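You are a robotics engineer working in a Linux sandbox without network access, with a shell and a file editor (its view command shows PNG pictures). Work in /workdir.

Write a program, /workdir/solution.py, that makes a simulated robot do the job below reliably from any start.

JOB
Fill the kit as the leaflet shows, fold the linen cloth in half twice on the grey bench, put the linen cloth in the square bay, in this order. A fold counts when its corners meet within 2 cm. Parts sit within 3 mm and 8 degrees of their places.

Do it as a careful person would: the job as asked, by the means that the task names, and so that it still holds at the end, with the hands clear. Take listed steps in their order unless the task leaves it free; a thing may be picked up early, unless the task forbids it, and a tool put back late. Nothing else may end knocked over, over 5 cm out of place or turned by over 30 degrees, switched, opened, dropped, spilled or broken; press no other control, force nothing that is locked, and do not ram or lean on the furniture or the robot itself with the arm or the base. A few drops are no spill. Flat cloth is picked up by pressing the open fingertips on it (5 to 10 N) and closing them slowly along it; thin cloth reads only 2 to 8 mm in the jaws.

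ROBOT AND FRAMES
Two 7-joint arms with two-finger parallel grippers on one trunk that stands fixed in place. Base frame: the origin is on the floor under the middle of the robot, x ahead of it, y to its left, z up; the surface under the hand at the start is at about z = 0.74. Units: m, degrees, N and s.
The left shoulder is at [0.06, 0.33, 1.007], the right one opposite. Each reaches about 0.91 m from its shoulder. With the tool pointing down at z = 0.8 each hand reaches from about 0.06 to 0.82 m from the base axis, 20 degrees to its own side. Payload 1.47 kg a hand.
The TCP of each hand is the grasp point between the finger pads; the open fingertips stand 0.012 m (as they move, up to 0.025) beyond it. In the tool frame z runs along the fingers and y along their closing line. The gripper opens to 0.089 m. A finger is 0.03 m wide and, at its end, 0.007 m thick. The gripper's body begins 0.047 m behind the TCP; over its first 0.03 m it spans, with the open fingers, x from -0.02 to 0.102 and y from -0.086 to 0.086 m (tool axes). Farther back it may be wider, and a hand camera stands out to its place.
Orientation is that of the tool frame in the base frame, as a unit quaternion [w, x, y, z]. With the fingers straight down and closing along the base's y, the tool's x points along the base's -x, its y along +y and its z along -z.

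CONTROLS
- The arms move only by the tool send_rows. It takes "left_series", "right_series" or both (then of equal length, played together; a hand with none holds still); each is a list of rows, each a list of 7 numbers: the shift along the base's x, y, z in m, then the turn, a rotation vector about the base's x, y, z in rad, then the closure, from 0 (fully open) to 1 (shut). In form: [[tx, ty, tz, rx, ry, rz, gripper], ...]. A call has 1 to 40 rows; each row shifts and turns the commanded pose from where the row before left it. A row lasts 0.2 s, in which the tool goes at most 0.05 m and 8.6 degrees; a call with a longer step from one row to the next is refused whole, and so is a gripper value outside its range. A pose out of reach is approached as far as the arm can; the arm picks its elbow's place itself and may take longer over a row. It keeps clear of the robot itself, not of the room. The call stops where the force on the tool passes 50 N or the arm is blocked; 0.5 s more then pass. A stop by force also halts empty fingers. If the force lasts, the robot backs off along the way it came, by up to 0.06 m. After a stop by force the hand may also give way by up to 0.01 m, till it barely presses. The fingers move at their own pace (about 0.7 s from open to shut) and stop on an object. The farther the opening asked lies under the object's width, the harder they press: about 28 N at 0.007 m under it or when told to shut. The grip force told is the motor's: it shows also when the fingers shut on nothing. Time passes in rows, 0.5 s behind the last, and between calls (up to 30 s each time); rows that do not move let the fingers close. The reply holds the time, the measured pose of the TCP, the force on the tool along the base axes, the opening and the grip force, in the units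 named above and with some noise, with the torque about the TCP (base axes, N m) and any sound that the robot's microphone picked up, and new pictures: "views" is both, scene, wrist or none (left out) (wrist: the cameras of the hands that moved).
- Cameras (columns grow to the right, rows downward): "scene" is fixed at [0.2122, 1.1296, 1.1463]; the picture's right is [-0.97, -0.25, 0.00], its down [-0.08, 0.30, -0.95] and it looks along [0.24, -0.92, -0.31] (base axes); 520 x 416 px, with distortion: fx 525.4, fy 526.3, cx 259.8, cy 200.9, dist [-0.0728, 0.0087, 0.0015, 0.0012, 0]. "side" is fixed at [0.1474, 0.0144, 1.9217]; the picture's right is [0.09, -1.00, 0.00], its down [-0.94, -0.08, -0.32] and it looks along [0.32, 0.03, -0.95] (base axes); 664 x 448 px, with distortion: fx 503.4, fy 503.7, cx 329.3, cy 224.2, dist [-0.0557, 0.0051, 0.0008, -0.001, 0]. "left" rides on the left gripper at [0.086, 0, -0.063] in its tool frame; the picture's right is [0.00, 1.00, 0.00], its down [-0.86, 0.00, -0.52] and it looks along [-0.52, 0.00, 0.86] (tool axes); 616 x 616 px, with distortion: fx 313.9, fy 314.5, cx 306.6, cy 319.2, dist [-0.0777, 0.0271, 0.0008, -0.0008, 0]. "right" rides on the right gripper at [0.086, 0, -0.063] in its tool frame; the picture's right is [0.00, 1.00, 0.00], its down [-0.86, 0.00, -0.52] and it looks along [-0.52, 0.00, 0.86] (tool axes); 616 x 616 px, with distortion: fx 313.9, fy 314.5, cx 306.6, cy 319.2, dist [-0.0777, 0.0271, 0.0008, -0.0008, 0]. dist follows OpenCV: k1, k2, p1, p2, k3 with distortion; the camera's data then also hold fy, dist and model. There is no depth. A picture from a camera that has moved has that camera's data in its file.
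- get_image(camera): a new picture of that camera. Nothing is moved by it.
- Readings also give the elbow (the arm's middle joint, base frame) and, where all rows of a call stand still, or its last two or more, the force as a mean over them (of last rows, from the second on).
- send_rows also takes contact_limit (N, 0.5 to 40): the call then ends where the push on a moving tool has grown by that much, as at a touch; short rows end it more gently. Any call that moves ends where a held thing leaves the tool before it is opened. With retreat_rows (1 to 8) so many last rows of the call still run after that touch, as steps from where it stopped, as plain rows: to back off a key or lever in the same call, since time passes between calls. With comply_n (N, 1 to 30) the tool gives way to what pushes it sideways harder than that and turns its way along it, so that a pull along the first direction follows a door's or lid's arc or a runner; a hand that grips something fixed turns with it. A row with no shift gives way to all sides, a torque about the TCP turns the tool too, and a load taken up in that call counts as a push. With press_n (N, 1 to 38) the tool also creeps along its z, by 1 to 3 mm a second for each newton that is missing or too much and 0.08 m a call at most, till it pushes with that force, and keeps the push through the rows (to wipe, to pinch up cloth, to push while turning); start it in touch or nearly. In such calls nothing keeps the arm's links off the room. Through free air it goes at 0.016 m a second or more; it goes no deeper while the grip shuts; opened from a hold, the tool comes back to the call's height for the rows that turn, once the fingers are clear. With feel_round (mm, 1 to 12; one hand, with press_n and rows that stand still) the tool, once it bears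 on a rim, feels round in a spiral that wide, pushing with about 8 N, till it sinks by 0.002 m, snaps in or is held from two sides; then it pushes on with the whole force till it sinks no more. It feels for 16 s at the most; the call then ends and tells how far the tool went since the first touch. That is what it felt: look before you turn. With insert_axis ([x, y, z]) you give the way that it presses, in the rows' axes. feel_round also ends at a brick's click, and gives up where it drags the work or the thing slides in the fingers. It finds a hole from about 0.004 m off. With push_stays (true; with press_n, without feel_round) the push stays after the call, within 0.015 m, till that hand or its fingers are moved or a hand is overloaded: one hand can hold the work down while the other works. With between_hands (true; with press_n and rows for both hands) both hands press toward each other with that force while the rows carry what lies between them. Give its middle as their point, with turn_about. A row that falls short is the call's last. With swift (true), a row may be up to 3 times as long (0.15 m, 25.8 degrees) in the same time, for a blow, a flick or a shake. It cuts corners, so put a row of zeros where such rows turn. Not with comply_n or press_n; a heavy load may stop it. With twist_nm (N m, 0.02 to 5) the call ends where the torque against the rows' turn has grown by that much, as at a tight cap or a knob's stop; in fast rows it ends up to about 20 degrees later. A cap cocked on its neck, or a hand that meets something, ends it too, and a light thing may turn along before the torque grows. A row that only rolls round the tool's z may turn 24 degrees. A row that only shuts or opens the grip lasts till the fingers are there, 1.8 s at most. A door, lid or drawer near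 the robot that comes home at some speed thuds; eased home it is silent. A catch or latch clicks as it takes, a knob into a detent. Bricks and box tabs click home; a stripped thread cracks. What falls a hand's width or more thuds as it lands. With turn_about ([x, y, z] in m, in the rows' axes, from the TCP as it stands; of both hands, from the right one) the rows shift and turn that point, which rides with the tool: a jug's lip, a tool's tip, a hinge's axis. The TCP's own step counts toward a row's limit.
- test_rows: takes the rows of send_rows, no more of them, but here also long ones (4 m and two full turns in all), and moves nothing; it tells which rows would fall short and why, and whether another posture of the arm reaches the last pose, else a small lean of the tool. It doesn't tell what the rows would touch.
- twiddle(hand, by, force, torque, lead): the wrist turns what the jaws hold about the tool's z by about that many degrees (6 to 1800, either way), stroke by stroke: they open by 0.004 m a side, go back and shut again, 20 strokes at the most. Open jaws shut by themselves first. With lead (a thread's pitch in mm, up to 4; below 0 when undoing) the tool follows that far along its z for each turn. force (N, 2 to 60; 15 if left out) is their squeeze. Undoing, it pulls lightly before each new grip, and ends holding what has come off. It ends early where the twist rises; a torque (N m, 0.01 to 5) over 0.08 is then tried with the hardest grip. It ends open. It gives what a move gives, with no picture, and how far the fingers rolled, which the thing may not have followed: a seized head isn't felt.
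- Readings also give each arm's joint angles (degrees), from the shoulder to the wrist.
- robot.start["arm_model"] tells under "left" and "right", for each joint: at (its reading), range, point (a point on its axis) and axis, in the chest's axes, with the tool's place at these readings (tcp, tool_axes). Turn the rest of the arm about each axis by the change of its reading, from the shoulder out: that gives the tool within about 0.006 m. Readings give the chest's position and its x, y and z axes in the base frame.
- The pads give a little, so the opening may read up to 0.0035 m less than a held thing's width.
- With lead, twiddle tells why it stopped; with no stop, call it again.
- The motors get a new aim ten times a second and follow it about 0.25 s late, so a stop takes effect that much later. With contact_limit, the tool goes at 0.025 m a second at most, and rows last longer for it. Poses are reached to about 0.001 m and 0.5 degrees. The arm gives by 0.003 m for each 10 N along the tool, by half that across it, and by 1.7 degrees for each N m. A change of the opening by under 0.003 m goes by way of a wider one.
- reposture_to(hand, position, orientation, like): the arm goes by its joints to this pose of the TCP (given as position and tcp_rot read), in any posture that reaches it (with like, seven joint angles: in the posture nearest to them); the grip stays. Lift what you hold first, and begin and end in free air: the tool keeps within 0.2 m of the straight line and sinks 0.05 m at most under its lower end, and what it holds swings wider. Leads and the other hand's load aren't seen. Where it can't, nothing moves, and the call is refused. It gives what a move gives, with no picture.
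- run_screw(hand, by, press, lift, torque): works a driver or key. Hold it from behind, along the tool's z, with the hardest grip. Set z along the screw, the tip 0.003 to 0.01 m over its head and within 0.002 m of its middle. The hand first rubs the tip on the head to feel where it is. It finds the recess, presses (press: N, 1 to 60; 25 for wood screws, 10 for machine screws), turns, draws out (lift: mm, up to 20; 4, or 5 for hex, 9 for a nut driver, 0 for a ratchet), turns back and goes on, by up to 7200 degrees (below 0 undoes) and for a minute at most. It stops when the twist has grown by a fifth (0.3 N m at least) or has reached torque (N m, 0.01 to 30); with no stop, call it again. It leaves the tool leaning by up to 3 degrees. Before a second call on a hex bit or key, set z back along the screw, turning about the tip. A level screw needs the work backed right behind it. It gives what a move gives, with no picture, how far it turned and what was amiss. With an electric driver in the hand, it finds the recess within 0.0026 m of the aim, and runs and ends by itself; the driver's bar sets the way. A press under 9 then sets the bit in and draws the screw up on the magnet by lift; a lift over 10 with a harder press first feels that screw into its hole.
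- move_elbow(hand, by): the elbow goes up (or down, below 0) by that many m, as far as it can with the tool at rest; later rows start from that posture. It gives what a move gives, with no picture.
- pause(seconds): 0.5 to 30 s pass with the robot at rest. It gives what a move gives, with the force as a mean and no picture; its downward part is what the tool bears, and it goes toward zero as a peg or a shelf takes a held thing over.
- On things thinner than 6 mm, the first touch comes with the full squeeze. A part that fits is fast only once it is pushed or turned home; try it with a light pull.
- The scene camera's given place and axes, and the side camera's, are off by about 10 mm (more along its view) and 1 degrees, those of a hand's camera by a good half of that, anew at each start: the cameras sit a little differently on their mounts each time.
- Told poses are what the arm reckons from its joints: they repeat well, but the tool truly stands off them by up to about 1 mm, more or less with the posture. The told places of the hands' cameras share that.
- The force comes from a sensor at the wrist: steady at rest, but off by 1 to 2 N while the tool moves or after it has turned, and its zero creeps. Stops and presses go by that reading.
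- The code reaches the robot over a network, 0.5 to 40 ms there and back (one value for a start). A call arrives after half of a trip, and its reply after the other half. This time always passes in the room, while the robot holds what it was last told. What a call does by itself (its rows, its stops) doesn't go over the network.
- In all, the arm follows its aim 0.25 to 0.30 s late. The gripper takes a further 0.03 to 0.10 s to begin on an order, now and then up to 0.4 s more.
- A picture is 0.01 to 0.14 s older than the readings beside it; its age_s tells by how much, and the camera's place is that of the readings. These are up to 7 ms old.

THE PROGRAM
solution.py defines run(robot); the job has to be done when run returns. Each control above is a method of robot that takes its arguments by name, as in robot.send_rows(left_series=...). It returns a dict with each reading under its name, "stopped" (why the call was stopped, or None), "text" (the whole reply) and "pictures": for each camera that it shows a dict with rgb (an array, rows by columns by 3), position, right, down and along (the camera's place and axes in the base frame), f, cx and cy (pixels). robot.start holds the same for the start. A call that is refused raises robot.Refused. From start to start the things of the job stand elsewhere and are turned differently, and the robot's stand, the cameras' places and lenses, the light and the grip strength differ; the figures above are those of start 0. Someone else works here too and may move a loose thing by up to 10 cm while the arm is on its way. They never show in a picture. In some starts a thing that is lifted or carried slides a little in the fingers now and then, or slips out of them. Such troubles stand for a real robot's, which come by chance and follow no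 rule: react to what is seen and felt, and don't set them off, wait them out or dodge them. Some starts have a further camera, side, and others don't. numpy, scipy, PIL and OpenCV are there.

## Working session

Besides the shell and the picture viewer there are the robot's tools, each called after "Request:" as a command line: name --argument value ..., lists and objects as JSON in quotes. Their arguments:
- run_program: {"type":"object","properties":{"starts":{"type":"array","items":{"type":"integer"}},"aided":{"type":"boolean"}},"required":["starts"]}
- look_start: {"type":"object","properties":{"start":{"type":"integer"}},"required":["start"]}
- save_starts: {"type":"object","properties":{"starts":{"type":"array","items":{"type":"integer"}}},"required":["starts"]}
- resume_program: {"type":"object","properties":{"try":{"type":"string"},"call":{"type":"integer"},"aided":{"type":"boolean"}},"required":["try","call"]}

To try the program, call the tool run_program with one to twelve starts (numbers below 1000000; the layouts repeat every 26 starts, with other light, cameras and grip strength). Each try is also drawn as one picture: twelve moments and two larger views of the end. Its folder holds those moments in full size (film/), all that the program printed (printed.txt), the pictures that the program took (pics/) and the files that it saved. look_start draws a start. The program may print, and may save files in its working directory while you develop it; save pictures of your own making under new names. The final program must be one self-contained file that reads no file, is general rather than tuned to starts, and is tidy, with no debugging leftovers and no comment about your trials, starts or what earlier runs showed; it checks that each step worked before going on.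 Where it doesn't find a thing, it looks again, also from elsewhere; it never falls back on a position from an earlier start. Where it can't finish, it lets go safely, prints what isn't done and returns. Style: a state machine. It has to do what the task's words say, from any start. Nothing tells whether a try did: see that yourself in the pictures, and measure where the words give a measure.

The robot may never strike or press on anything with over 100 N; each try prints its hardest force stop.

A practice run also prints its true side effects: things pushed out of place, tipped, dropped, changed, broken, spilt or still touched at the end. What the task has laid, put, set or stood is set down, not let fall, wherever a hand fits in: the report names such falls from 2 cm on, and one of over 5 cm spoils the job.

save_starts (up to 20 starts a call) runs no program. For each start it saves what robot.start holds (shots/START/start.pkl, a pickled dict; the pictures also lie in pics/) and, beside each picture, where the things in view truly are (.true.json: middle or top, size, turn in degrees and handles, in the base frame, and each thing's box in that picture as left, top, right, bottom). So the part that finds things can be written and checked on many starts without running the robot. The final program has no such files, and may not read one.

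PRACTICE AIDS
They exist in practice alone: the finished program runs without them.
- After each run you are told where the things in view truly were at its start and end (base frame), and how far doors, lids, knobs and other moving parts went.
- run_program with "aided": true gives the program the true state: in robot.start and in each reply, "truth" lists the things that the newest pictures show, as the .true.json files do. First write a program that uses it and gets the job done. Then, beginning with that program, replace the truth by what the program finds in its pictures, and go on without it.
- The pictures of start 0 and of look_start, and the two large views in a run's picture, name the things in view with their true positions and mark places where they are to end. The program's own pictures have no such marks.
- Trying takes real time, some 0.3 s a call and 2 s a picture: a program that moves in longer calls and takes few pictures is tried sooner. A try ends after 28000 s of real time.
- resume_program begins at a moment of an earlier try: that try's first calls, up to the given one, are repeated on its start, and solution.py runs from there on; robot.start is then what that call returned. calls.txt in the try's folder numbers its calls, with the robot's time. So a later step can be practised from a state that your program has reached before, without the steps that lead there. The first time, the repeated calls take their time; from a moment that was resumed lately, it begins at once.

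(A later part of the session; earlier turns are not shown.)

```bash
cd /workdir && wc -l src/*.py && cat src/i_folder.py
```

```text
    88 src/a_base.py
   279 src/b_motion.py
   107 src/c_camera.py
   231 src/d_kit.py
   241 src/e_parts.py
   158 src/f_plan.py
   184 src/g_filler.py
   231 src/h_cloth.py
   606 src/i_folder.py
   231 src/z_job.py
  2356 total
# --------------------------------------------------------------------------
# Handling the cloth
# --------------------------------------------------------------------------

HOLD_OPENING = 0.001
PINCH_FORCE = 7.0
EDGE_INSET = 0.012
HOVER = 0.08
LOOK_Z = 1.06
FREE_Z = 0.92
TRUNK_FRONT = 0.2
LEFT_STANDBY = (0.36, 0.2)
ATTITUDES = np.array(list(itertools.product((0, 180), range(-60, 61, 15), (0, 15, 30, 42, -15))))
CLOTH_AREAS = ((0.05, -0.38), (0.2, -0.3), (0.2, -0.5), (-0.05, -0.5), (-0.05, -0.28))
DOWNWARD = [0.0, 0.0, -1.0]

# Places to lay the cloth: how far from the bench's front and from the board, and what speaks against them.
BENCH_PLACES = ((0.022, 0.025, 0.0), (0.07, 0.025, 0.5), (0.12, 0.025, 1.0), (0.008, 0.01, 2.0))
STRIP_PLACES = ((0.07, 0.015, 0.0), (0.1, 0.015, 0.3), (0.125, 0.015, 0.6), (0.05, 0.008, 1.5))

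# The strip is propped on the rim of the bay, so that a finger can get under its end.
OVERHANG = 0.011
PROP_RISE = vec(0.0, -0.012, 0.038)
PROPPED_LENGTH = 0.261
PROP_FOOT = -0.245

# The path of the lower pad's edge under that end: how far it is past the bay's wall and over the rim, and the opening.
BITE_PATH = ((-0.028, -0.0085, 0.034), (-0.004, -0.0085, 0.034), (-0.004, 0.0, 0.03), (0.004, 0.009, 0.005), (0.005, 0.01, 0.0))

# The packet is carried by an arch of this length; the rear pad's way into the bay: how far short of its end, how high.
ARCH_LENGTH = 0.055
BAY_PATH = ((0.12, 0.038), (0.03, 0.03), (0.012, 0.014), (0.0, 0.008))
BAY_END = (0.0, BAY_MIDDLE[1] + 0.03, FLOOR_Z)


def parked(hand, kit):
    """Where a hand waits out of the other's way."""
    place = vec(0.36, 0.5) if hand.side == "left" else kit.at(-0.03, -0.42, 0.0)[:2]
    return Way(vec(place, LOOK_Z), tool_frame(-180.0))


def holds_cloth(hand):
    return hand.closure > 0.98 and max(0.0006, 0.0003 + FULL_OPENING * (1.0 - hand.closure)) < hand.opening < 0.02


def nip_offset(frame):
    """From the TCP to the lowest edge of the shut fingertips."""
    return frame @ vec(-0.015 * np.clip(frame[2, 0] / 0.17, -1.0, 1.0), 0.0, TIP_BEYOND_TCP)


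def slanted(hand, point, inward, tilt):
    """The frame in which the fingers close along inward, and point that way by the tilt."""
    upright = min((tool_frame(bearing(inward) + side) for side in (90.0, -90.0)), key=lambda frame: abs(hand.roll(point, frame)))
    return turn(np.cross(inward, UP), tilt) @ upright


def nip_way(point, frame, **options):
    return Way(point - nip_offset(frame), frame, **options)


def pad_way(point, frame, side, opening, **options):
    """The waypoint that puts the edge of the pad on one side at a point."""
    pad = frame @ vec(0.0, np.sign(frame[:, 1] @ side) * opening / 2, tip_beyond(opening))
    return Way(point - pad, frame, closure_for(opening), **options)


@dataclass
class Pinch:
    """Where a hand takes the cloth, and the way in which the ridge between its pads should run."""
    hand: Hand
    point: np.ndarray
    ridge: float
    opening: float
    flap: float = 0.0  # length of the cloth that it takes up ahead of the nip
    slack: float = 0.0  # by how much the ridge may run askew
    shift: object = 0.0  # how far the hand goes along the bench from there


@dataclass
class Course:
    """A way to draw hanging cloth out flat: the nips' path, with the fingers' tilt toward the trailing cloth."""
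    path: np.ndarray
    tilts: np.ndarray
    back: np.ndarray
    ridge: float
    middle: np.ndarray
    opening: float
    cost: float = 0.0
    left_aside: object = 0.0  # how far the left nip keeps off the path


@dataclass(eq=False)
class Stance:
    """An attitude of a hand (its flip, how far it stands askew, its lean), and its waypoints at a row of places."""
    hand: Hand
    attitude: np.ndarray
    ways: list
    cost: float
    shift: object = 0.0

    def way(self, index, lift=0.0, **options):
        return Way(self.ways[index].position + self.shift + lift * UP, self.ways[index].frame, **options)

    @cached_property
    def skeletons(self):
        return np.array([self.hand.skeleton(way.position, way.frame) for way in (self.ways[0], self.ways[-1])])


@dataclass
class Plan:
    """For each pinch, the hand's stance at it and along the course."""
    cost: float
    pinches: list = None
    course: Course = None
    takes: list = None
    carries: list = None


def crowding(stances):
    """What speaks against the arms standing so at one time."""
    gap = min((norm(one.skeletons[:, None] - other.skeletons[:, :, None]).min()
               for one, other in itertools.combinations(stances, 2)), default=1.0)
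    return np.inf if gap < 0.12 else 3.0 * ramp(gap, 0.18, 0.12)


def trailing_path(length, run):
    """The path by which cloth that hangs this long is laid and dragged taut."""
    shares = np.array([1.0, 0.75, 0.5, 0.25, 0.1])
    return [(run + 0.02, length + 0.04, 40.0), *zip(run * shares, length * shares ** 0.8, 40.0 * shares)]


def combing_path(length, run):
    """Likewise for cloth that is lowered in front of the bench and drawn in over its edge."""
    return [(run, length + 0.06, 25.0), (run, 0.05, 25.0), (0.05, 0.025, 5.0)]


class Planner:
    """Finds how the hands can stand at the cloth and carry it."""

    def __init__(self, scene):
        self.scene, self.kit, self.obstacles = scene, scene.kit, scene.obstacles()

    def has_room(self, stance, opening):
        gaps = np.array([self.scene.gaps(way.position, way.frame, opening, self.obstacles) for way in stance.ways])
        return np.all(gaps > (0.008, -0.003))

    def allows(self, hand, way):
        opening = FULL_OPENING * (1.0 - way.closure)
        gaps = np.array(self.scene.gaps(way.position, way.frame, opening, self.obstacles))
        return hand.can_take(way.position, way.frame, 0.005) and np.all(gaps > (0.008, -0.002))

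    def are_apart(self, stances, opening):
        """Whether grippers that stand so keep clear of each other."""
        return all(self.scene.gaps(one.position, one.frame, opening, gripper_points(other.position, other.frame, opening))[0] > 0.015
                   for one, other in itertools.permutations([stance.ways[0] for stance in stances], 2))

    def course(self, end, yaw, side, path, opening, depth, cost=0.0):
        """A course in the kit's frame; seen from the left hand toward the right one, the cloth trails left (1) or right (-1)."""
        path, back = np.array(path, float), side * heading(yaw + self.kit.yaw)
        end = self.kit.to_base(end)
        return Course(end + path[:, :2] @ np.array([back, UP]), path[:, 2], back, yaw + self.kit.yaw - 90.0,
                      end + depth / 2 * back, opening, cost)

    def courses(self, depth, width, pinch, best_side=0, yaws=(0, 12, 24, 36), places=BENCH_PLACES):
        """Ways to lay cloth of this size on the bench, each with a last stroke over the pinched flap."""
        length, finish = depth - pinch.flap, [(0.015, 0.01, 0.0), (0.0, 0.003, 0.0), (-pinch.opening, 0.0, 0.0)]
        for yaw, (ahead, aside, awkward), side in itertools.product(yaws, places, (1, -1)):
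            half = abs(turn(UP, yaw)) @ vec(depth, width, 0.0) / 2
            middle = vec(BENCH_FRONT + ahead + half[0], BOARD_Y[0] - aside - half[1], BENCH_Z)
            end = middle + (pinch.flap - depth / 2) * side * heading(yaw)
            starts = [(trailing_path(length, length + trail), 0.5 + (0.15 - trail) / 0.04) for trail in (0.15, 0.11, 0.07)]
            if side < 0:
                to_edge = (2 * half[0] + ahead + 0.03) / heading(yaw)[0] - pinch.flap
                starts = [(combing_path(length, to_edge), 0.0), *starts[1:]]
            for start, cost in starts:
                cost += yaw / 24.0 + awkward + 4.0 * (side == -best_side)
                course = self.course(end, yaw, side, start + finish, pinch.opening, length - pinch.flap, cost)
                if course.path[:, 0].min() - abs(course.back[1]) * width / 2 > TRUNK_FRONT:
                    yield course

    def folding_courses(self, pinch, span, best_side):
        """Ways to lay the halves on each other on the bench, and then again with their left end on the rim."""
        for course in self.courses(CLOTH_SIDE / 2, CLOTH_SIDE, pinch, best_side, (0,), STRIP_PLACES):
            left_nip = self.kit.from_base(course.middle)[1] + span / 2 + PROP_RISE[1]
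            shift = (BAY_Y[0] + OVERHANG - EDGE_INSET - left_nip) * heading(self.kit.yaw + 90.0)
            propped = np.arange(2 * len(course.path) - 1) >= len(course.path) - 1
            yield replace(course, path=np.vstack([course.path[:-1], course.path + shift]), middle=course.middle + shift,
                          tilts=vec(course.tilts[:-1], course.tilts), left_aside=np.outer(propped, PROP_RISE))

    def stances(self, pinch, points, ridge, tilts):
        """The stances in which a hand reaches all the points, tilted as given, with its ridge running this way."""
        hand = pinch.hand
        for attitude in ATTITUDES[abs(ATTITUDES[:, 1]) <= pinch.slack]:
            flip, askew, lean = attitude
            frames = tilts @ tool_frame(ridge + flip + askew, lean)
            ways = [nip_way(point, frame) for point, frame in zip(points, frames)]
            margin = min(hand.reach_margin(way.position, way.frame) for way in ways)
            if margin > 0.008 and all(hand.can_take(way.position, way.frame) for way in ways):
                yield Stance(hand, attitude, ways, (askew / 40.0) ** 2 + (lean / 40.0) ** 2 + ramp(margin, 0.03, 0.0))

    def takes(self, pinches):
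        """The best ways for the hands to stand at their pinches at one time with their costs, a few for each way to face."""
        options = [[stance for stance in self.stances(pinch, (pinch.point, pinch.point + HOVER * UP, pinch.point + pinch.shift),
                                                      pinch.ridge, [np.eye(3)] * 3)
                    if self.has_room(stance, pinch.opening)] for pinch in pinches]
        pairings = [(sum(stance.cost for stance in stances) + crowding(stances), stances) for stances in itertools.product(*options)]
        chosen, counts = [], Counter()
        for cost, stances in sorted(pairings, key=lambda pairing: pairing[0]):
            flips = tuple(stance.attitude[0] for stance in stances)
            if cost < np.inf and counts[flips] < 15 and self.are_apart(stances, pinches[0].opening):
                counts[flips] += 1
                chosen.append((cost, stances))
        return chosen

    def plan(self, pinches, span, courses):
        """The best way to lay the cloth by pinches that are held this far apart."""
        def strain(take, carry):
            flipped, askew, lean = carry.attitude - take.attitude
            return np.inf if flipped else carry.cost + (askew / 25.0) ** 2 + (lean / 20.0) ** 2

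        @lru_cache(maxsize=None)
        def best_carry(take, carries, opening):
            for carry in sorted(carries, key=lambda carry: strain(take, carry)):
                rolls = [take.hand.roll(stance.ways[0].position, stance.ways[0].frame) for stance in (take, carry)]
                if strain(take, carry) < best.cost and abs(rolls[1] - rolls[0]) < 170.0 and has_room(carry, opening):
                    return strain(take, carry), carry
            return np.inf, None

        choices, best, has_room = self.takes(pinches), Plan(np.inf), lru_cache(maxsize=None)(self.has_room)
        for course in sorted(courses, key=lambda course: course.cost):
            if not choices or course.cost + choices[0][0] > best.cost:
                break
            tilts = np.array([turn(np.cross(course.back, UP), tilt) for tilt in course.tilts])
            half = span / 2 * heading(course.ridge)
            options = [tuple(self.stances(pinch, path, course.ridge, tilts))
                       for pinch, path in zip(pinches, (course.path - half + course.left_aside, course.path + half))]
            for cost, takes in choices:
                costs, carries = zip(*(best_carry(*pair, course.opening) for pair in zip(takes, options)))
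                cost += course.cost + sum(costs)
                if cost < best.cost and crowding(carries) < np.inf and self.are_apart(carries, course.opening):
                    best = Plan(cost, pinches, course, takes, carries)
        return best


class Folder:
    """The steps by which the hands open, fold and carry the cloth."""

    def __init__(self, rig, scene):
        self.rig, self.kit, self.planner = rig, scene.kit, Planner(scene)
        self.cloth, self.areas = None, itertools.cycle(CLOTH_AREAS)
        self.last_seen = self.kit.at(*next(self.areas), BENCH_Z)
        self.back, self.last_nip, self.doubted = heading(0.0), np.zeros(3), False
        self.empty_bay = self.view_of_bay()

    # ---- Moves

    def hands_at_work(self):
        left, right = self.rig.left, self.rig.right
        return [left, right] if self.kit.from_base(left.position)[1] < KIT_Y[1] else [right]

    def rise(self, hand, closure=None):
        hand.move(Way(vec(hand.position[:2], max(hand.position[2], FREE_Z)), closure=closure))

    def approach(self, pinches, stances):
        """Bring the fingers over their pinches; the left arm, which may reach under the right one, is never the higher."""
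        for pinch, stance in zip(pinches[::-1], stances[::-1]):
            hand = pinch.hand
            self.rise(hand, closure_for(pinch.opening))
            high = hand.within_reach(stance.way(0, FREE_Z - stance.ways[0].position[2]), 0.008)
            if hand is self.rig.right:
                hand.travel(high)
            else:
                hand.travel(Way(vec(LEFT_STANDBY, LOOK_Z), tool_frame(-200.0)))
                hand.move(high)
        self.rig.together({stance.hand: [stance.way(0, HOVER)] for stance in stances})

    def withdraw_left(self):
        left, right = self.rig.left, self.rig.right
        if left in self.hands_at_work():
            homeward = 0.04 * heading(bearing(left.shoulder - left.position))
            with suppress(Trouble):
                self.rig.together({left: [Way(left.position + 0.04 * UP + homeward)], right: [Way(right.position + 0.06 * UP)]})
            left.travel(Way(vec(LEFT_STANDBY, LOOK_Z), tool_frame(-200.0)))
        if norm(left.position - parked(left, self.kit).position) > 0.02:
            left.move(parked(left, self.kit))

    def check_unmoved(self, hand, point):
        """Raise if the cloth no longer lies as it did; a second doubt in a row is put down to the camera's slant."""
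        try:
            moved = self.cloth.map.has_moved(ClothMap.of_bench(hand.look(), self.kit), point)
        except Trouble:
            moved = True
        self.doubted = moved and not self.doubted
        if self.doubted:
            raise Trouble("the cloth has moved")
< truncated lines 308-362 >
...ning, step=0.005, rows=5)
                    for past, height, opening in BITE_PATH]
            if all(self.planner.allows(hand, way) for way in ways):
                break
        else:
            raise Trouble("the hand cannot get at the cloth's end")
        self.reach_for(ways[0], wall + 0.1 * outward)
        hand.move(*(move for way in ways for move in (way, Way(rows=2))))
        self.check_held(hand)

    def slip_off(self, opening):
        """Raise the upper of the right hand's slanting fingers, and draw the lower one from under the cloth."""
        hand = self.rig.right
        opened = hand.position + (opening / 2 - 0.003) * np.sign(hand.frame[2, 1]) * hand.frame[:, 1]
        clear = opened - 0.035 * hand.frame[:, 2]
        hand.move(Way(opened, closure=closure_for(opening), rows=6), Way(rows=2), Way(clear, step=0.006), Way(clear + 0.05 * UP, step=0.01))

    def slide(self, strokes):
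        """Press shut fingers on the cloth and draw it along; each stroke is a hand, a point and a shift."""
        pinches = [Pinch(hand, self.on_surface(point), bearing(shift) + 90.0, 0.004, slack=60.0, shift=shift)
                   for hand, point, shift in strokes]
        choices = self.planner.takes(pinches)
        if not choices:
            raise Trouble("the hands cannot get at the cloth")
        stances = choices[0][1]
        self.approach(pinches, stances)
        self.rig.together({stance.hand: [stance.way(0, 0.004, step=0.015)] for stance in stances})
        self.rig.together({hand: [Way(rows=8), Way(hand.position + shift, step=0.003), Way(rows=3)] for hand, _, shift in strokes},
                          press_n=6.0, insert_axis=DOWNWARD)
        self.rig.together({hand: [Way(hand.position + HOVER * UP, step=0.02)] for hand, _, _ in strokes})
        self.withdraw_left()

    def let_go(self):
        """Lower the cloth to the bench if it hangs, open the fingers and lift the hands clear."""
        hands = self.hands_at_work()
        middle = np.mean([hand.position for hand in hands], 0)
        if any(holds_cloth(hand) for hand in hands) and middle[2] > RIM_Z + 0.05:
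            self.last_seen = self.on_free_bench(middle, 0.28)
            for shift in ((self.last_seen - middle) * (1, 1, 0), vec(-0.05, 0.0, BENCH_Z + 0.06 - middle[2])):
                with suppress(Trouble):
                    self.rig.together({hand: [hand.within_reach(Way(hand.position + shift, hand.frame, step=0.01), 0.005)]
                                       for hand in hands}, contact_limit=8.0)
        self.rig.together({hand: [Way(closure=min(hand.closure, closure_for(0.035)), rows=3), Way(rows=2)] for hand in hands})
        lift = max(0.0, FREE_Z - 0.04 - min(hand.position[2] for hand in hands))
        with suppress(Trouble):
            self.rig.together({hand: [Way(hand.position + lift * UP, step=0.02)] for hand in hands})
        self.withdraw_left()

    # ---- Looks

    def on_surface(self, point, thickness=0.0):
        return vec(point[:2], self.kit.surface(point) + thickness)

    def on_free_bench(self, point, margin):
        """The nearest place on the bench right of the kit that lies this far from its ends."""
        x, y, _ = self.kit.from_base(point)
        return self.kit.at(np.clip(x, BENCH_FRONT + margin / 2, 0.25), np.clip(y, BENCH_END + margin, BOARD_Y[0] - margin / 2), BENCH_Z)

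    def look(self):
        """See the cloth from three sides; where it does not show, the next look goes elsewhere."""
        hand, yaws = self.rig.right, (-110.0, -180.0, -250.0)
        self.rise(hand, 0.0)
        for _ in range(3):
            views, place, self.last_seen = [], self.on_free_bench(self.last_seen, 0.15), self.kit.at(*next(self.areas), BENCH_Z)
            for yaw in yaws if hand.roll(hand.position, hand.frame) > 0 else yaws[::-1]:
                hand.travel(hand.within_reach(viewpoint(place, 0.32, yaw, 15.0, 12.0)))
                views.append(hand.look())
            self.cloth = Cloth(views, self.kit)
            self.last_seen = self.cloth.map.middle
            if norm(self.on_free_bench(self.last_seen, 0.15) - place) < 0.09:
                return
        raise Trouble("the cloth lies at the edge of the pictures")

    @property
    def box(self):
        return self.cloth.map.box(self.back)

    def is_open(self):
        cloth, box = self.cloth.map, self.box
        return cloth.lies_flat(box, CLOTH_SIDE, CLOTH_SIDE, 0.03, 0.87) and max(map(cloth.gap, cloth.quadrangle(box))) < 0.018

    def skew(self):
        """How far the open cloth is sheared, and the ends of its shorter diagonal."""
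        corners = self.cloth.map.quadrangle(self.box)
        first, second = norm(corners[:2] - corners[2:]) / np.sqrt(2.0)
        return abs(first - second), corners[int(first > second)::2]

    def strip(self):
        """If the cloth lies folded once with an end over the bay: its middle line, from the bay's wall to its far end."""
        outward, spread = heading(self.kit.yaw - 90.0), self.kit.from_base(self.cloth.map.outline)[:, 1]
        if spread.max() < BOARD_Y[0] or spread.min() > PROP_FOOT - 0.1:
            return None
        part = self.cloth.map.right_of(PROP_FOOT)
        box = part.box(outward)
        if not part.lies_flat(box, box.depth, CLOTH_SIDE / 2, 0.025, 0.88):
            return None
        far, cut = part.quadrangle(box).reshape(2, 2, 3).mean(1)
        wall = far + (cut - far) * (BAY_Y[0] - self.kit.from_base(far)[1]) / ((far - cut) @ outward)
        fits = 0.0 < PROPPED_LENGTH - norm(far - wall) < 0.035 and abs(self.kit.from_base(wall)[0]) < BAY_X[1] - 0.025
        return (wall, far) if fits else None

    def is_folded_twice(self):
        return self.cloth.map.lies_flat(self.box, CLOTH_SIDE / 2, CLOTH_SIDE / 2, 0.016, 0.91)

    def view_of_bay(self):
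        hand = self.rig.right
        self.rise(hand, 0.0)
        hand.travel(hand.within_reach(viewpoint(self.kit.at(*BAY_MIDDLE, FLOOR_Z), 0.25, -150.0, 10.0, 12.0)))
        return hand.look()

    def look_into_bay(self):
        self.cloth = None
        return ClothMap.of_bay(self.view_of_bay(), self.empty_bay, self.kit)

    def is_stowed(self, packet):
        """Whether the cloth in the bay lies within it and is still folded."""
        places = self.kit.from_base(packet.outline)[:, :2]
        inside = np.all(abs(places - BAY_MIDDLE) < BAY_X[1] + 0.004)
        return inside and packet.area > 0.15 * CLOTH_SIDE ** 2 and np.ptp(places, axis=0).max() < CLOTH_SIDE / 2 + 0.02

    # ---- Opening

    def corner_pinch(self, hand, corner, other):
        """The pinch at a corner, for lifting the edge that leads to another one."""
        edge = int(not other.striped) if corner.striped else int(np.argmax(corner.edges @ (other.tip - corner.tip)))
        along, across = corner.edges[edge], corner.edges[1 - edge]
        ridge = bearing(along if hand is self.rig.left else -along)
        return Pinch(hand, self.on_surface(corner.tip + 0.017 * along + 0.014 * across), ridge, 0.035, 0.03, 45.0)

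    def edge_pinches(self):
        """Pinches at pairs of corners that may end one edge, the likeliest first; the edge that was last held counts for less."""
        pairs = [(np.prod([corner.score if corner.striped else 0.55 * corner.score ** 3 for corner in pair]), pair)
                 for pair in itertools.combinations(self.cloth.corners[:6], 2)
                 if 0.09 < norm(pair[0].tip - pair[1].tip) < CLOTH_SIDE + 0.015]
        pairs += [(0.6 * pair[0].score * pair[1].score, pair) for pair in self.cloth.map.hems()]
        pairs = [(merit * (0.25 if norm((pair[0].tip + pair[1].tip) / 2 - self.last_nip) < 0.06 else 1.0), pair) for merit, pair in pairs]
        ends = [sorted(pair, key=lambda corner: norm(corner.tip - self.rig.left.shoulder))
                for merit, pair in sorted(pairs, key=lambda entry: -entry[0]) if merit > 0.02]
        return [[self.corner_pinch(self.rig.left, left, right), self.corner_pinch(self.rig.right, right, left)] for left, right in ends]

    def plan_opening(self, pinches):
        return self.planner.plan(pinches, 0.235, self.planner.courses(CLOTH_SIDE, CLOTH_SIDE, pinches[0]))

    def open(self, plan):
        """Lift the cloth by two corners, part the hands until the edge between them is taut, and lay it."""
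        carry = plan.carries[1]
        carry.shift = -0.05 * heading(plan.course.ridge)
        self.pinch(plan)
        self.lift(plan, contact_limit=20.0)
        carry.shift = 0.0
        carry.hand.move(carry.way(0, step=0.0015), contact_limit=4.0)
        carry.shift = carry.hand.position - carry.way(0).position
        self.draw(plan)
        self.release(plan)

    def draw_near(self, pinch):
        """Slide the corner of a pinch toward the left hand."""
        corner = min(self.cloth.corners, key=lambda corner: norm(corner.tip - pinch.point))
        point = corner.tip + 0.035 * corner.inward
        toward = self.kit.at(BENCH_FRONT + 0.06, BOARD_Y[0] - 0.06, BENCH_Z) - vec(point[:2], BENCH_Z)
        self.slide([(self.rig.right, point, min(0.06, norm(toward)) * unit(toward))])

    def drape(self, point, ridge):
        """Lift the cloth by one point and draw it out lengthwise, so that other corners come to lie free."""
        pinch = Pinch(self.rig.right, self.on_surface(point), ridge, 0.035, 0.03, 60.0)
        courses = list(self.planner.courses(1.38 * CLOTH_SIDE, CLOTH_SIDE, pinch))
        plan = min((self.planner.plan([replace(pinch, ridge=ridge + flip)], 0.0, courses) for flip in (0.0, 180.0)),
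                   key=lambda plan: plan.cost)
        for step in (self.pinch, self.lift, self.draw, self.release):
            step(plan)

    def drape_by_corner(self):
        """Drape the cloth by a clear-cut corner that lies far from its middle or, if it lies slim, far from its long axis."""
        cloth, box = self.cloth, self.box
        weights = np.array([box.back * (box.depth < 2.2 * box.width), box.across * (box.width < 2.2 * box.depth)])
        corner = max(cloth.corners, key=lambda corner: corner.score * norm(weights @ (corner.tip - box.middle)) ** 2, default=None)
        if corner is None:
            self.drape(cloth.map.middle, 0.0)
        else:
            self.drape(corner.tip + 0.022 * corner.inward, bearing(corner.inward) + 90.0)

    # ---- Folding

    def square(self):
        """Stretch the shorter diagonal of the open cloth, by more than it lacks since it springs back."""
        skew, ends = self.skew()
        stretch = min(0.04, skew + 0.0095)
        left, right = sorted(ends, key=lambda corner: norm(corner - self.rig.left.shoulder))
        self.slide([(hand, corner - 0.05 * outward, stretch / 2 * outward) for hand, corner, outward in
                    ((self.rig.left, left, unit(left - right)), (self.rig.right, right, unit(right - left)))])

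    def fold_once(self):
        """Lift the open cloth by its middle line and lay it with the half that trailed on top."""
        box, points = self.box, []
        for end in (-1.0, 1.0):
            local = (self.cloth.map.outline - box.at(0.0, end)) @ np.array([box.back, end * box.across]).T
            back = np.median(local[(local[:, 0] > 0.05) & (abs(local[:, 1] + 0.03) < 0.015), 0]) - CLOTH_SIDE / 2
            across = np.median(local[(abs(local[:, 0] - back) < 0.02) & (local[:, 1] > -0.05), 1]) - EDGE_INSET
            points.append(box.at(0.0, end) + back * box.back + across * end * box.across)
        left, right = sorted(points, key=lambda point: norm(point - self.rig.left.shoulder))
        pinches = [Pinch(hand, point, bearing(right - left), 0.04, 0.02) for hand, point in ((self.rig.left, left), (self.rig.right, right))]
        side = int(np.sign(np.cross(right - left, box.back)[2]))
        span = norm(right - left)
        plan = self.planner.plan(pinches, span, self.planner.folding_courses(pinches[0], span, side))
        self.pinch(plan)
        for first, last in ((0, len(plan.course.path) // 2), (len(plan.course.path) // 2, -1)):
            self.lift(plan, first)
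            self.draw(plan, first, last)
        self.release(plan)

    def fold_twice(self):
        """Take the strip by the end that overhangs, and turn that over onto the other end like a page."""
        hand, (wall, far) = self.rig.right, self.strip()
        along, overhang = unit(far - wall), PROPPED_LENGTH - norm(far - wall)
        self.bite(vec(wall[:2], RIM_Z), along)
        start, end = hand.position + nip_offset(hand.frame), far - (0.011 + overhang / 2) * along + 0.0015 * self.back + 0.012 * UP
        first_tilt, ways = angle_between(hand.frame[:, 2], -UP), []
        for share in np.linspace(0.0, 1.0, 9)[1:]:
            cosine, sine, _ = heading(180.0 * share)
            point = start + (1.0 - cosine) / 2 * (end - start) + 0.083 * sine * UP
            ways.append(nip_way(point, slanted(hand, wall, along, first_tilt * (1.0 - share) - 20.0 * share), step=0.01))
        self.back, self.last_seen = along, far - CLOTH_SIDE / 4 * along
        hand.move(*ways, Way(rows=2))
        self.check_held(hand)
        self.slip_off(0.04)

    def stow(self):
        """Pin the packet behind its crease, push the crease up to an arch against the pin, and draw the packet into the bay by it."""
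        def pinning(point, back, opening, **options):
            return pad_way(point, slanted(hand, pin, back, np.degrees(0.0012 / (opening + 0.007))), back, opening, **options)

        hand, box = self.rig.right, self.box
        pin = self.cloth.map.quadrangle(box)[2:].mean(0) + ARCH_LENGTH * box.back + 0.004 * UP
        down = pinning(pin, box.back, ARCH_LENGTH + 0.008, step=0.005)
        if not self.planner.allows(hand, down):
            raise Trouble("the hand cannot get at the crease")
        self.reach_for(down, pin)
        hand.move(down)
        hand.move(Way(rows=8), press_n=8.0, insert_axis=DOWNWARD)
        pin[2] += hand.position[2] - down.position[2]
        for opening in np.linspace(ARCH_LENGTH + 0.008, 0.0, 7)[1:-1]:
            hand.move(pinning(pin, box.back, opening, rows=3))
        hand.move(Way(pinning(pin, box.back, 0.004).position, closure=closure_for(HOLD_OPENING)), Way(rows=2))
        back, held = box.back, 0.003 < hand.opening < 0.018
        if held:
            back, end = heading(self.kit.yaw - 90.0), self.kit.at(*BAY_END)
            carried = [pinning(pin + 0.05 * UP - 0.04 * box.back, box.back, 0.006, step=0.005),
                       *(pinning(end + short * back + height * UP, back, 0.006, step=0.008) for short, height in BAY_PATH)]
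            hand.move(*(replace(way, closure=None) for way in carried), Way(rows=2))
            self.check_held(hand)
            pin = end + 0.004 * UP
        hand.move(pinning(pin + 0.006 * UP, back, 0.045, rows=8), pinning(pin + 0.018 * UP, back, 0.06, rows=4),
                  pinning(pin + 0.08 * UP, back, 0.06, step=0.01))
        if not held:
            raise Trouble("the fingers did not get all layers")
```

```bash
cd /workdir && cat src/h_cloth.py
```

```text
# --------------------------------------------------------------------------
# Seeing the cloth
# --------------------------------------------------------------------------

CLOTH_SIDE = 0.27
CELL = 0.001
MAP_ORIGIN = np.array([BENCH_FRONT + 0.002, BENCH_END + 0.01])
MAP_GRID = level_grid(np.arange(MAP_ORIGIN[0], 0.42, CELL), np.arange(MAP_ORIGIN[1], BAY_Y[1] + 0.006, CELL), 0.0)
TAN_HUE = (0.19, -0.335)
BLUE_HUE = (-0.34, 0.30)


@dataclass
class Corner:
    """A corner of the cloth's outline, with the directions of its two edges."""
    tip: np.ndarray
    edges: np.ndarray  # the bluer one first
    blue: np.ndarray  # for each edge, how much of it is lined by a stripe
    score: float

    @property
    def inward(self):
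        return unit(self.edges.sum(0))

    @property
    def striped(self):
        return self.blue[0] > 0.6 and self.blue[1] < 0.5


@dataclass
class Box:
    """The smallest rectangle around the cloth's outline."""
    middle: np.ndarray
    back: np.ndarray  # toward the edge that trailed when the cloth was laid
    depth: float
    width: float

    @property
    def across(self):
        return np.cross(self.back, UP)

    def at(self, back, across):
        """The point at these shares of the way from the middle to the sides."""
        return self.middle + back * self.depth / 2 * self.back + across * self.width / 2 * self.across


def disc(radius):
    return cv2.getStructuringElement(cv2.MORPH_ELLIPSE, (2 * radius + 1,) * 2)


def bench_hue(hues):
    """The least tan of the frequent hues."""
    if len(hues) < 100:
        raise Trouble("the bench does not show")
    tries = hues[::len(hues) // 50]
    counts = np.sum(norm(hues - tries[:, None]) < 0.08, 1)
    frequent = tries[counts > 0.3 * counts.max()]
    best = frequent[np.argmin(frequent @ TAN_HUE)]
    return np.median(hues[norm(hues - best) < 0.15], 0)


class ClothMap:
    """The bay and the bench right of it from above: where it shows, where there is cloth, and where its stripes."""

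    def __init__(self, kit, shown, cloth, blue):
        self.kit, self.shown, self.cloth, self.blue = kit, shown, cloth, blue
        mask = cv2.morphologyEx(np.uint8(cloth > 0.5), cv2.MORPH_OPEN, disc(1))
        contours = cv2.findContours(mask, cv2.RETR_EXTERNAL, cv2.CHAIN_APPROX_NONE)[0]
        contour = max(contours, key=cv2.contourArea, default=np.zeros((1, 1, 2), np.int32))
        self.mask = cv2.drawContours(np.zeros_like(mask), [contour], 0, 1, -1)
        self.area = self.mask.sum() * CELL ** 2
        if self.area < 0.004:
            raise Trouble("the cloth does not show")
        self.outline = self.to_base(contour[:, 0])
        self.middle = self.to_base(np.argwhere(self.mask).mean(0)[::-1])

    @classmethod
    def of_bench(cls, view, kit):
        ground = kit.to_base(MAP_GRID)
        beside_kit = kit.surface(ground, 0.003) <= BOARD_Z
        ground[..., 2] = kit.surface(ground) + 0.001
        shown = beside_kit & (view.sample(view.clear, ground) > 0.99)
        hue = view.sample(view.tones, ground)[..., 1:]
        hue = hue - bench_hue(hue[shown & (ground[..., 2] < BOARD_Z)][::20])
        redder_than_tan = hue @ unit((-TAN_HUE[1], TAN_HUE[0]))
        tan = ramp(hue @ unit(TAN_HUE) / norm(TAN_HUE), 0.25, 0.75)
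        tan *= ramp(redder_than_tan, np.where(kit.surface(ground, 0.012) > BENCH_Z, 0.16, 0.5), 0.08)
        blue = ramp(hue @ unit(BLUE_HUE) / norm(BLUE_HUE), 0.2, 0.6)
        return cls(kit, shown, cv2.morphologyEx(np.maximum(tan, blue), cv2.MORPH_CLOSE, disc(2)) * shown, blue * shown)

    @classmethod
    def of_bay(cls, view, empty, kit):
        """Cloth makes the bay darker and less red than it is when empty; a shadow makes it darker and redder."""
        ground, (x, y, _) = kit.to_base(MAP_GRID + (FLOOR_Z + 0.005) * UP), np.moveaxis(MAP_GRID, -1, 0)
        shown = (view.sample(view.clear, ground) > 0.99) & (abs(x) < KIT_X[1]) & (y > BOARD_Y[0])
        rim = shown & (abs(x) > BAY_X[1] + 0.005) & (y > BAY_Y[0])
        if not rim.any():
            raise Trouble("the bay does not show")
        change = blur((empty.sample(empty.tones, ground) - view.sample(view.tones, ground)) @ np.float32([1.0, 3.0, 0.0]), 2.0)
        cloth = ramp(change - np.median(change[rim]), 0.17, 0.27) * shown
        return cls(kit, shown, cv2.morphologyEx(cloth, cv2.MORPH_OPEN, disc(16)), np.zeros_like(cloth))

    @classmethod
    def agreed(cls, maps):
        """What several maps have in common."""
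        looks = np.sum([each.shown for each in maps], 0)
        cloth = np.min([np.where(each.shown, each.cloth, looks > 0) for each in maps], 0)
        return cls(maps[0].kit, looks > 0, cloth, np.sum([each.blue for each in maps], 0) / np.maximum(looks, 1))

    def to_base(self, pixels):
        places = MAP_ORIGIN + CELL * np.asarray(pixels, float)[..., ::-1]
        return self.kit.to_base(np.concatenate([places, np.full_like(places[..., :1], BENCH_Z)], -1))

    def at(self, image, points):
        return sample(np.float32(image), ((self.kit.from_base(points)[..., :2] - MAP_ORIGIN) / CELL)[..., ::-1])

    def box(self, toward):
        (x, y), size, angle = cv2.minAreaRect(np.float32(self.outline[:, :2]))
        quarters = round(wrap(bearing(toward) - angle) / 90.0)
        return Box(vec(x, y, BENCH_Z), heading(angle + 90.0 * quarters), size[quarters % 2], size[1 - quarters % 2])

    def right_of(self, y):
        """The part that lies right of a line along the kit's x."""
        return ClothMap(self.kit, self.shown, self.mask * (MAP_GRID[..., 1] < y), self.blue)

    def gap(self, point):
        return norm((self.outline - point)[:, :2]).min()

    def lies_flat(self, box, depth, width, slack, share):
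        """Whether the cloth fills this share of its box, and that is of this size, or larger by slack at the most."""
        spare = vec(box.depth - depth, box.width - width)
        return self.area > share * box.depth * box.width and spare.min() > -0.015 and spare.max() < slack

    def quadrangle(self, box):
        """Where the lines through the four sides meet, in order round the cloth."""
        lines = []
        for quarter in range(4):
            outward, along = (turn(UP, 90.0 * quarter) @ side for side in (box.back, box.across))
            depth, width = (box.width, box.depth) if quarter % 2 else (box.depth, box.width)
            u, v = ((self.outline - box.middle) @ np.array([along, outward]).T).T
            side = (abs(u) < 0.36 * width) & (v > depth / 2 - 0.04)
            offset, slope = least_squares(lambda line: 1000.0 * (line[0] + line[1] * u[side] - v[side]),
                                          (depth / 2, 0.0), loss="soft_l1").x
            lines.append(vec((outward - slope * along)[:2], offset))
        pairs = np.stack([lines, np.roll(lines, 1, 0)], 1)
        return box.middle + np.linalg.solve(pairs[..., :2], pairs[..., 2:])[..., 0] @ np.eye(3)[:2]

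    def has_moved(self, later, around):
        """Whether a later map shows the outline elsewhere near a place."""
        near = self.outline[(norm(self.outline - around) < 0.1) & (later.at(later.shown, self.outline) > 0.99)]
        return len(near) > 50 and np.percentile([later.gap(point) for point in near[::5]], 35) > 0.007

    def hems(self):
        """Straight sides of the outline that run along or across the stripes, each as its two corners."""
        hull = cv2.approxPolyDP(cv2.convexHull(np.float32(self.outline[:, :2])), 0.007, True)[:, 0]
        sides = bearing(hull - np.roll(hull, 1, 0))
        hull = hull[abs(wrap(np.roll(sides, -1) - sides)) > 18.0]
        hull = np.column_stack([hull, np.full(len(hull), BENCH_Z)])
        for before, start, end, after in zip(*(np.roll(hull, -shift, 0) for shift in range(4))):
            length, along = norm(end - start), unit(end - start)
            inward = np.cross(UP, along) * np.sign(np.cross(UP, along) @ (self.middle - start))
            if not 0.215 < length < CLOTH_SIDE + 0.025:
                continue
            line = np.linspace(start + 0.02 * along, end - 0.02 * along, 100)
            slopes = np.gradient(self.at(self.blue, line[:, None] + np.arange(0.0, 0.09, 0.002)[:, None] * inward))
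            grain = np.cos(np.angle(np.sum((slopes[1] + 1j * slopes[0]) ** 2)))
            score = ramp(abs(grain), 0.7, 0.9) * (0.85 + 0.15 * grain) * ramp(length, 0.2, 0.255)
            score *= ramp(max(self.gap(point) for point in line[::8]), 0.025, 0.012)
            yield [Corner(tip, np.array([way, inward]), np.zeros(2),
                          np.sqrt(score) * np.interp(angle_between(way, neighbour - tip), (45, 70, 115, 150), (0.3, 1, 1, 0.4)))
                   for tip, way, neighbour in ((start, along, before), (end, -along, after))]

    @cached_property
    def corners(self):
        """The corners of the outline that are about right-angled, the most clear-cut first."""
        path = ndimage.gaussian_filter1d(self.outline, 1.0, 0, mode="wrap")
        lengths = np.cumsum(norm(path - np.roll(path, 1, 0)))
        reach, found = np.arange(0.004, 0.0221, 0.001), []
        for here in np.arange(0.0, lengths[-1], 0.0015):
            arms = np.stack([np.interp(here + np.outer((-1, 1), reach), lengths, axis, period=lengths[-1])
                             for axis in path.T], -1)
            middles, edges = arms.mean(1), unit(np.einsum("ijk,j->ik", arms, reach - reach.mean()))
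            angle = angle_between(*edges)
            if not 45.0 < angle < 120.0:
                continue
            along = np.linalg.solve(np.column_stack([edges[0, :2], -edges[1, :2]]), (middles[1] - middles[0])[:2])
            tip = middles[0] + along[0] * edges[0]
            inward = unit(edges.sum(0))
            if self.at(self.mask, tip + 0.012 * inward) < 0.5 or self.at(self.shown, tip + 0.01 * circle(8)).min() < 0.5:
                continue
            crooked = np.sqrt(np.mean(norm(np.cross(arms - middles[:, None], edges[:, None])) ** 2))
            flaws = vec((angle - 85.0) / 30.0, crooked / 0.001, norm(self.outline - tip).min() / 0.004)
            sideways = unit(inward - (edges @ inward)[:, None] * edges)
            blue = self.at(self.blue, tip + edges[:, None] * (reach + 0.004)[:, None] + 0.0035 * sideways[:, None]).mean(1)
            order = np.argsort(-blue)
            found.append(Corner(tip, edges[order], blue[order], float(np.exp(-0.5 * flaws @ flaws))))
        corners = []
        for corner in sorted(found, key=lambda corner: -corner.score):
            if all(norm(corner.tip - other.tip) > 0.015 for other in corners):
                corners.append(corner)
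        return corners


class Cloth:
    """The cloth as several views show it."""

    def __init__(self, views, kit):
        self.views, self.maps = views, [ClothMap.of_bench(view, kit) for view in views]
        self.map = ClothMap.agreed(self.maps)

    @cached_property
    def corners(self):
        """Corners that the views agree on, each at its height over the bench, the most clear-cut first."""
        heights, found = np.arange(0.0, 0.04, 0.001), []
        sightings = [(corner, view, corner.tip + np.outer(heights / (view.place[2] - BENCH_Z), view.place - corner.tip))
                     for view, each in zip(self.views, self.maps) for corner in each.corners]
        for corner, _, ray in sightings:
            support = np.array([other.score * np.exp(-0.5 * (norm(other_ray - ray) / 0.004) ** 2)
                                * (other.inward @ corner.inward > 0.7) for other, _, other_ray in sightings])
            level = np.argmax(support.sum(0) - heights)
            weights = support[:, level] / support[:, level].sum()
            tip, blue = (weights @ np.array(values) for values in zip(*((s[2][level], s[0].blue) for s in sightings)))
            score = support[:, level].sum() / len(self.views) * np.exp(-heights[level] / 0.04)
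            found.append((score + 0.1 * corner.score, Corner(tip, corner.edges, blue, score)))
        corners = []
        for _, corner in sorted(found, key=lambda entry: -entry[0]):
            if all(norm((corner.tip - other.tip)[:2]) > 0.02 for other in corners):
                corners.append(corner)
        return corners
```

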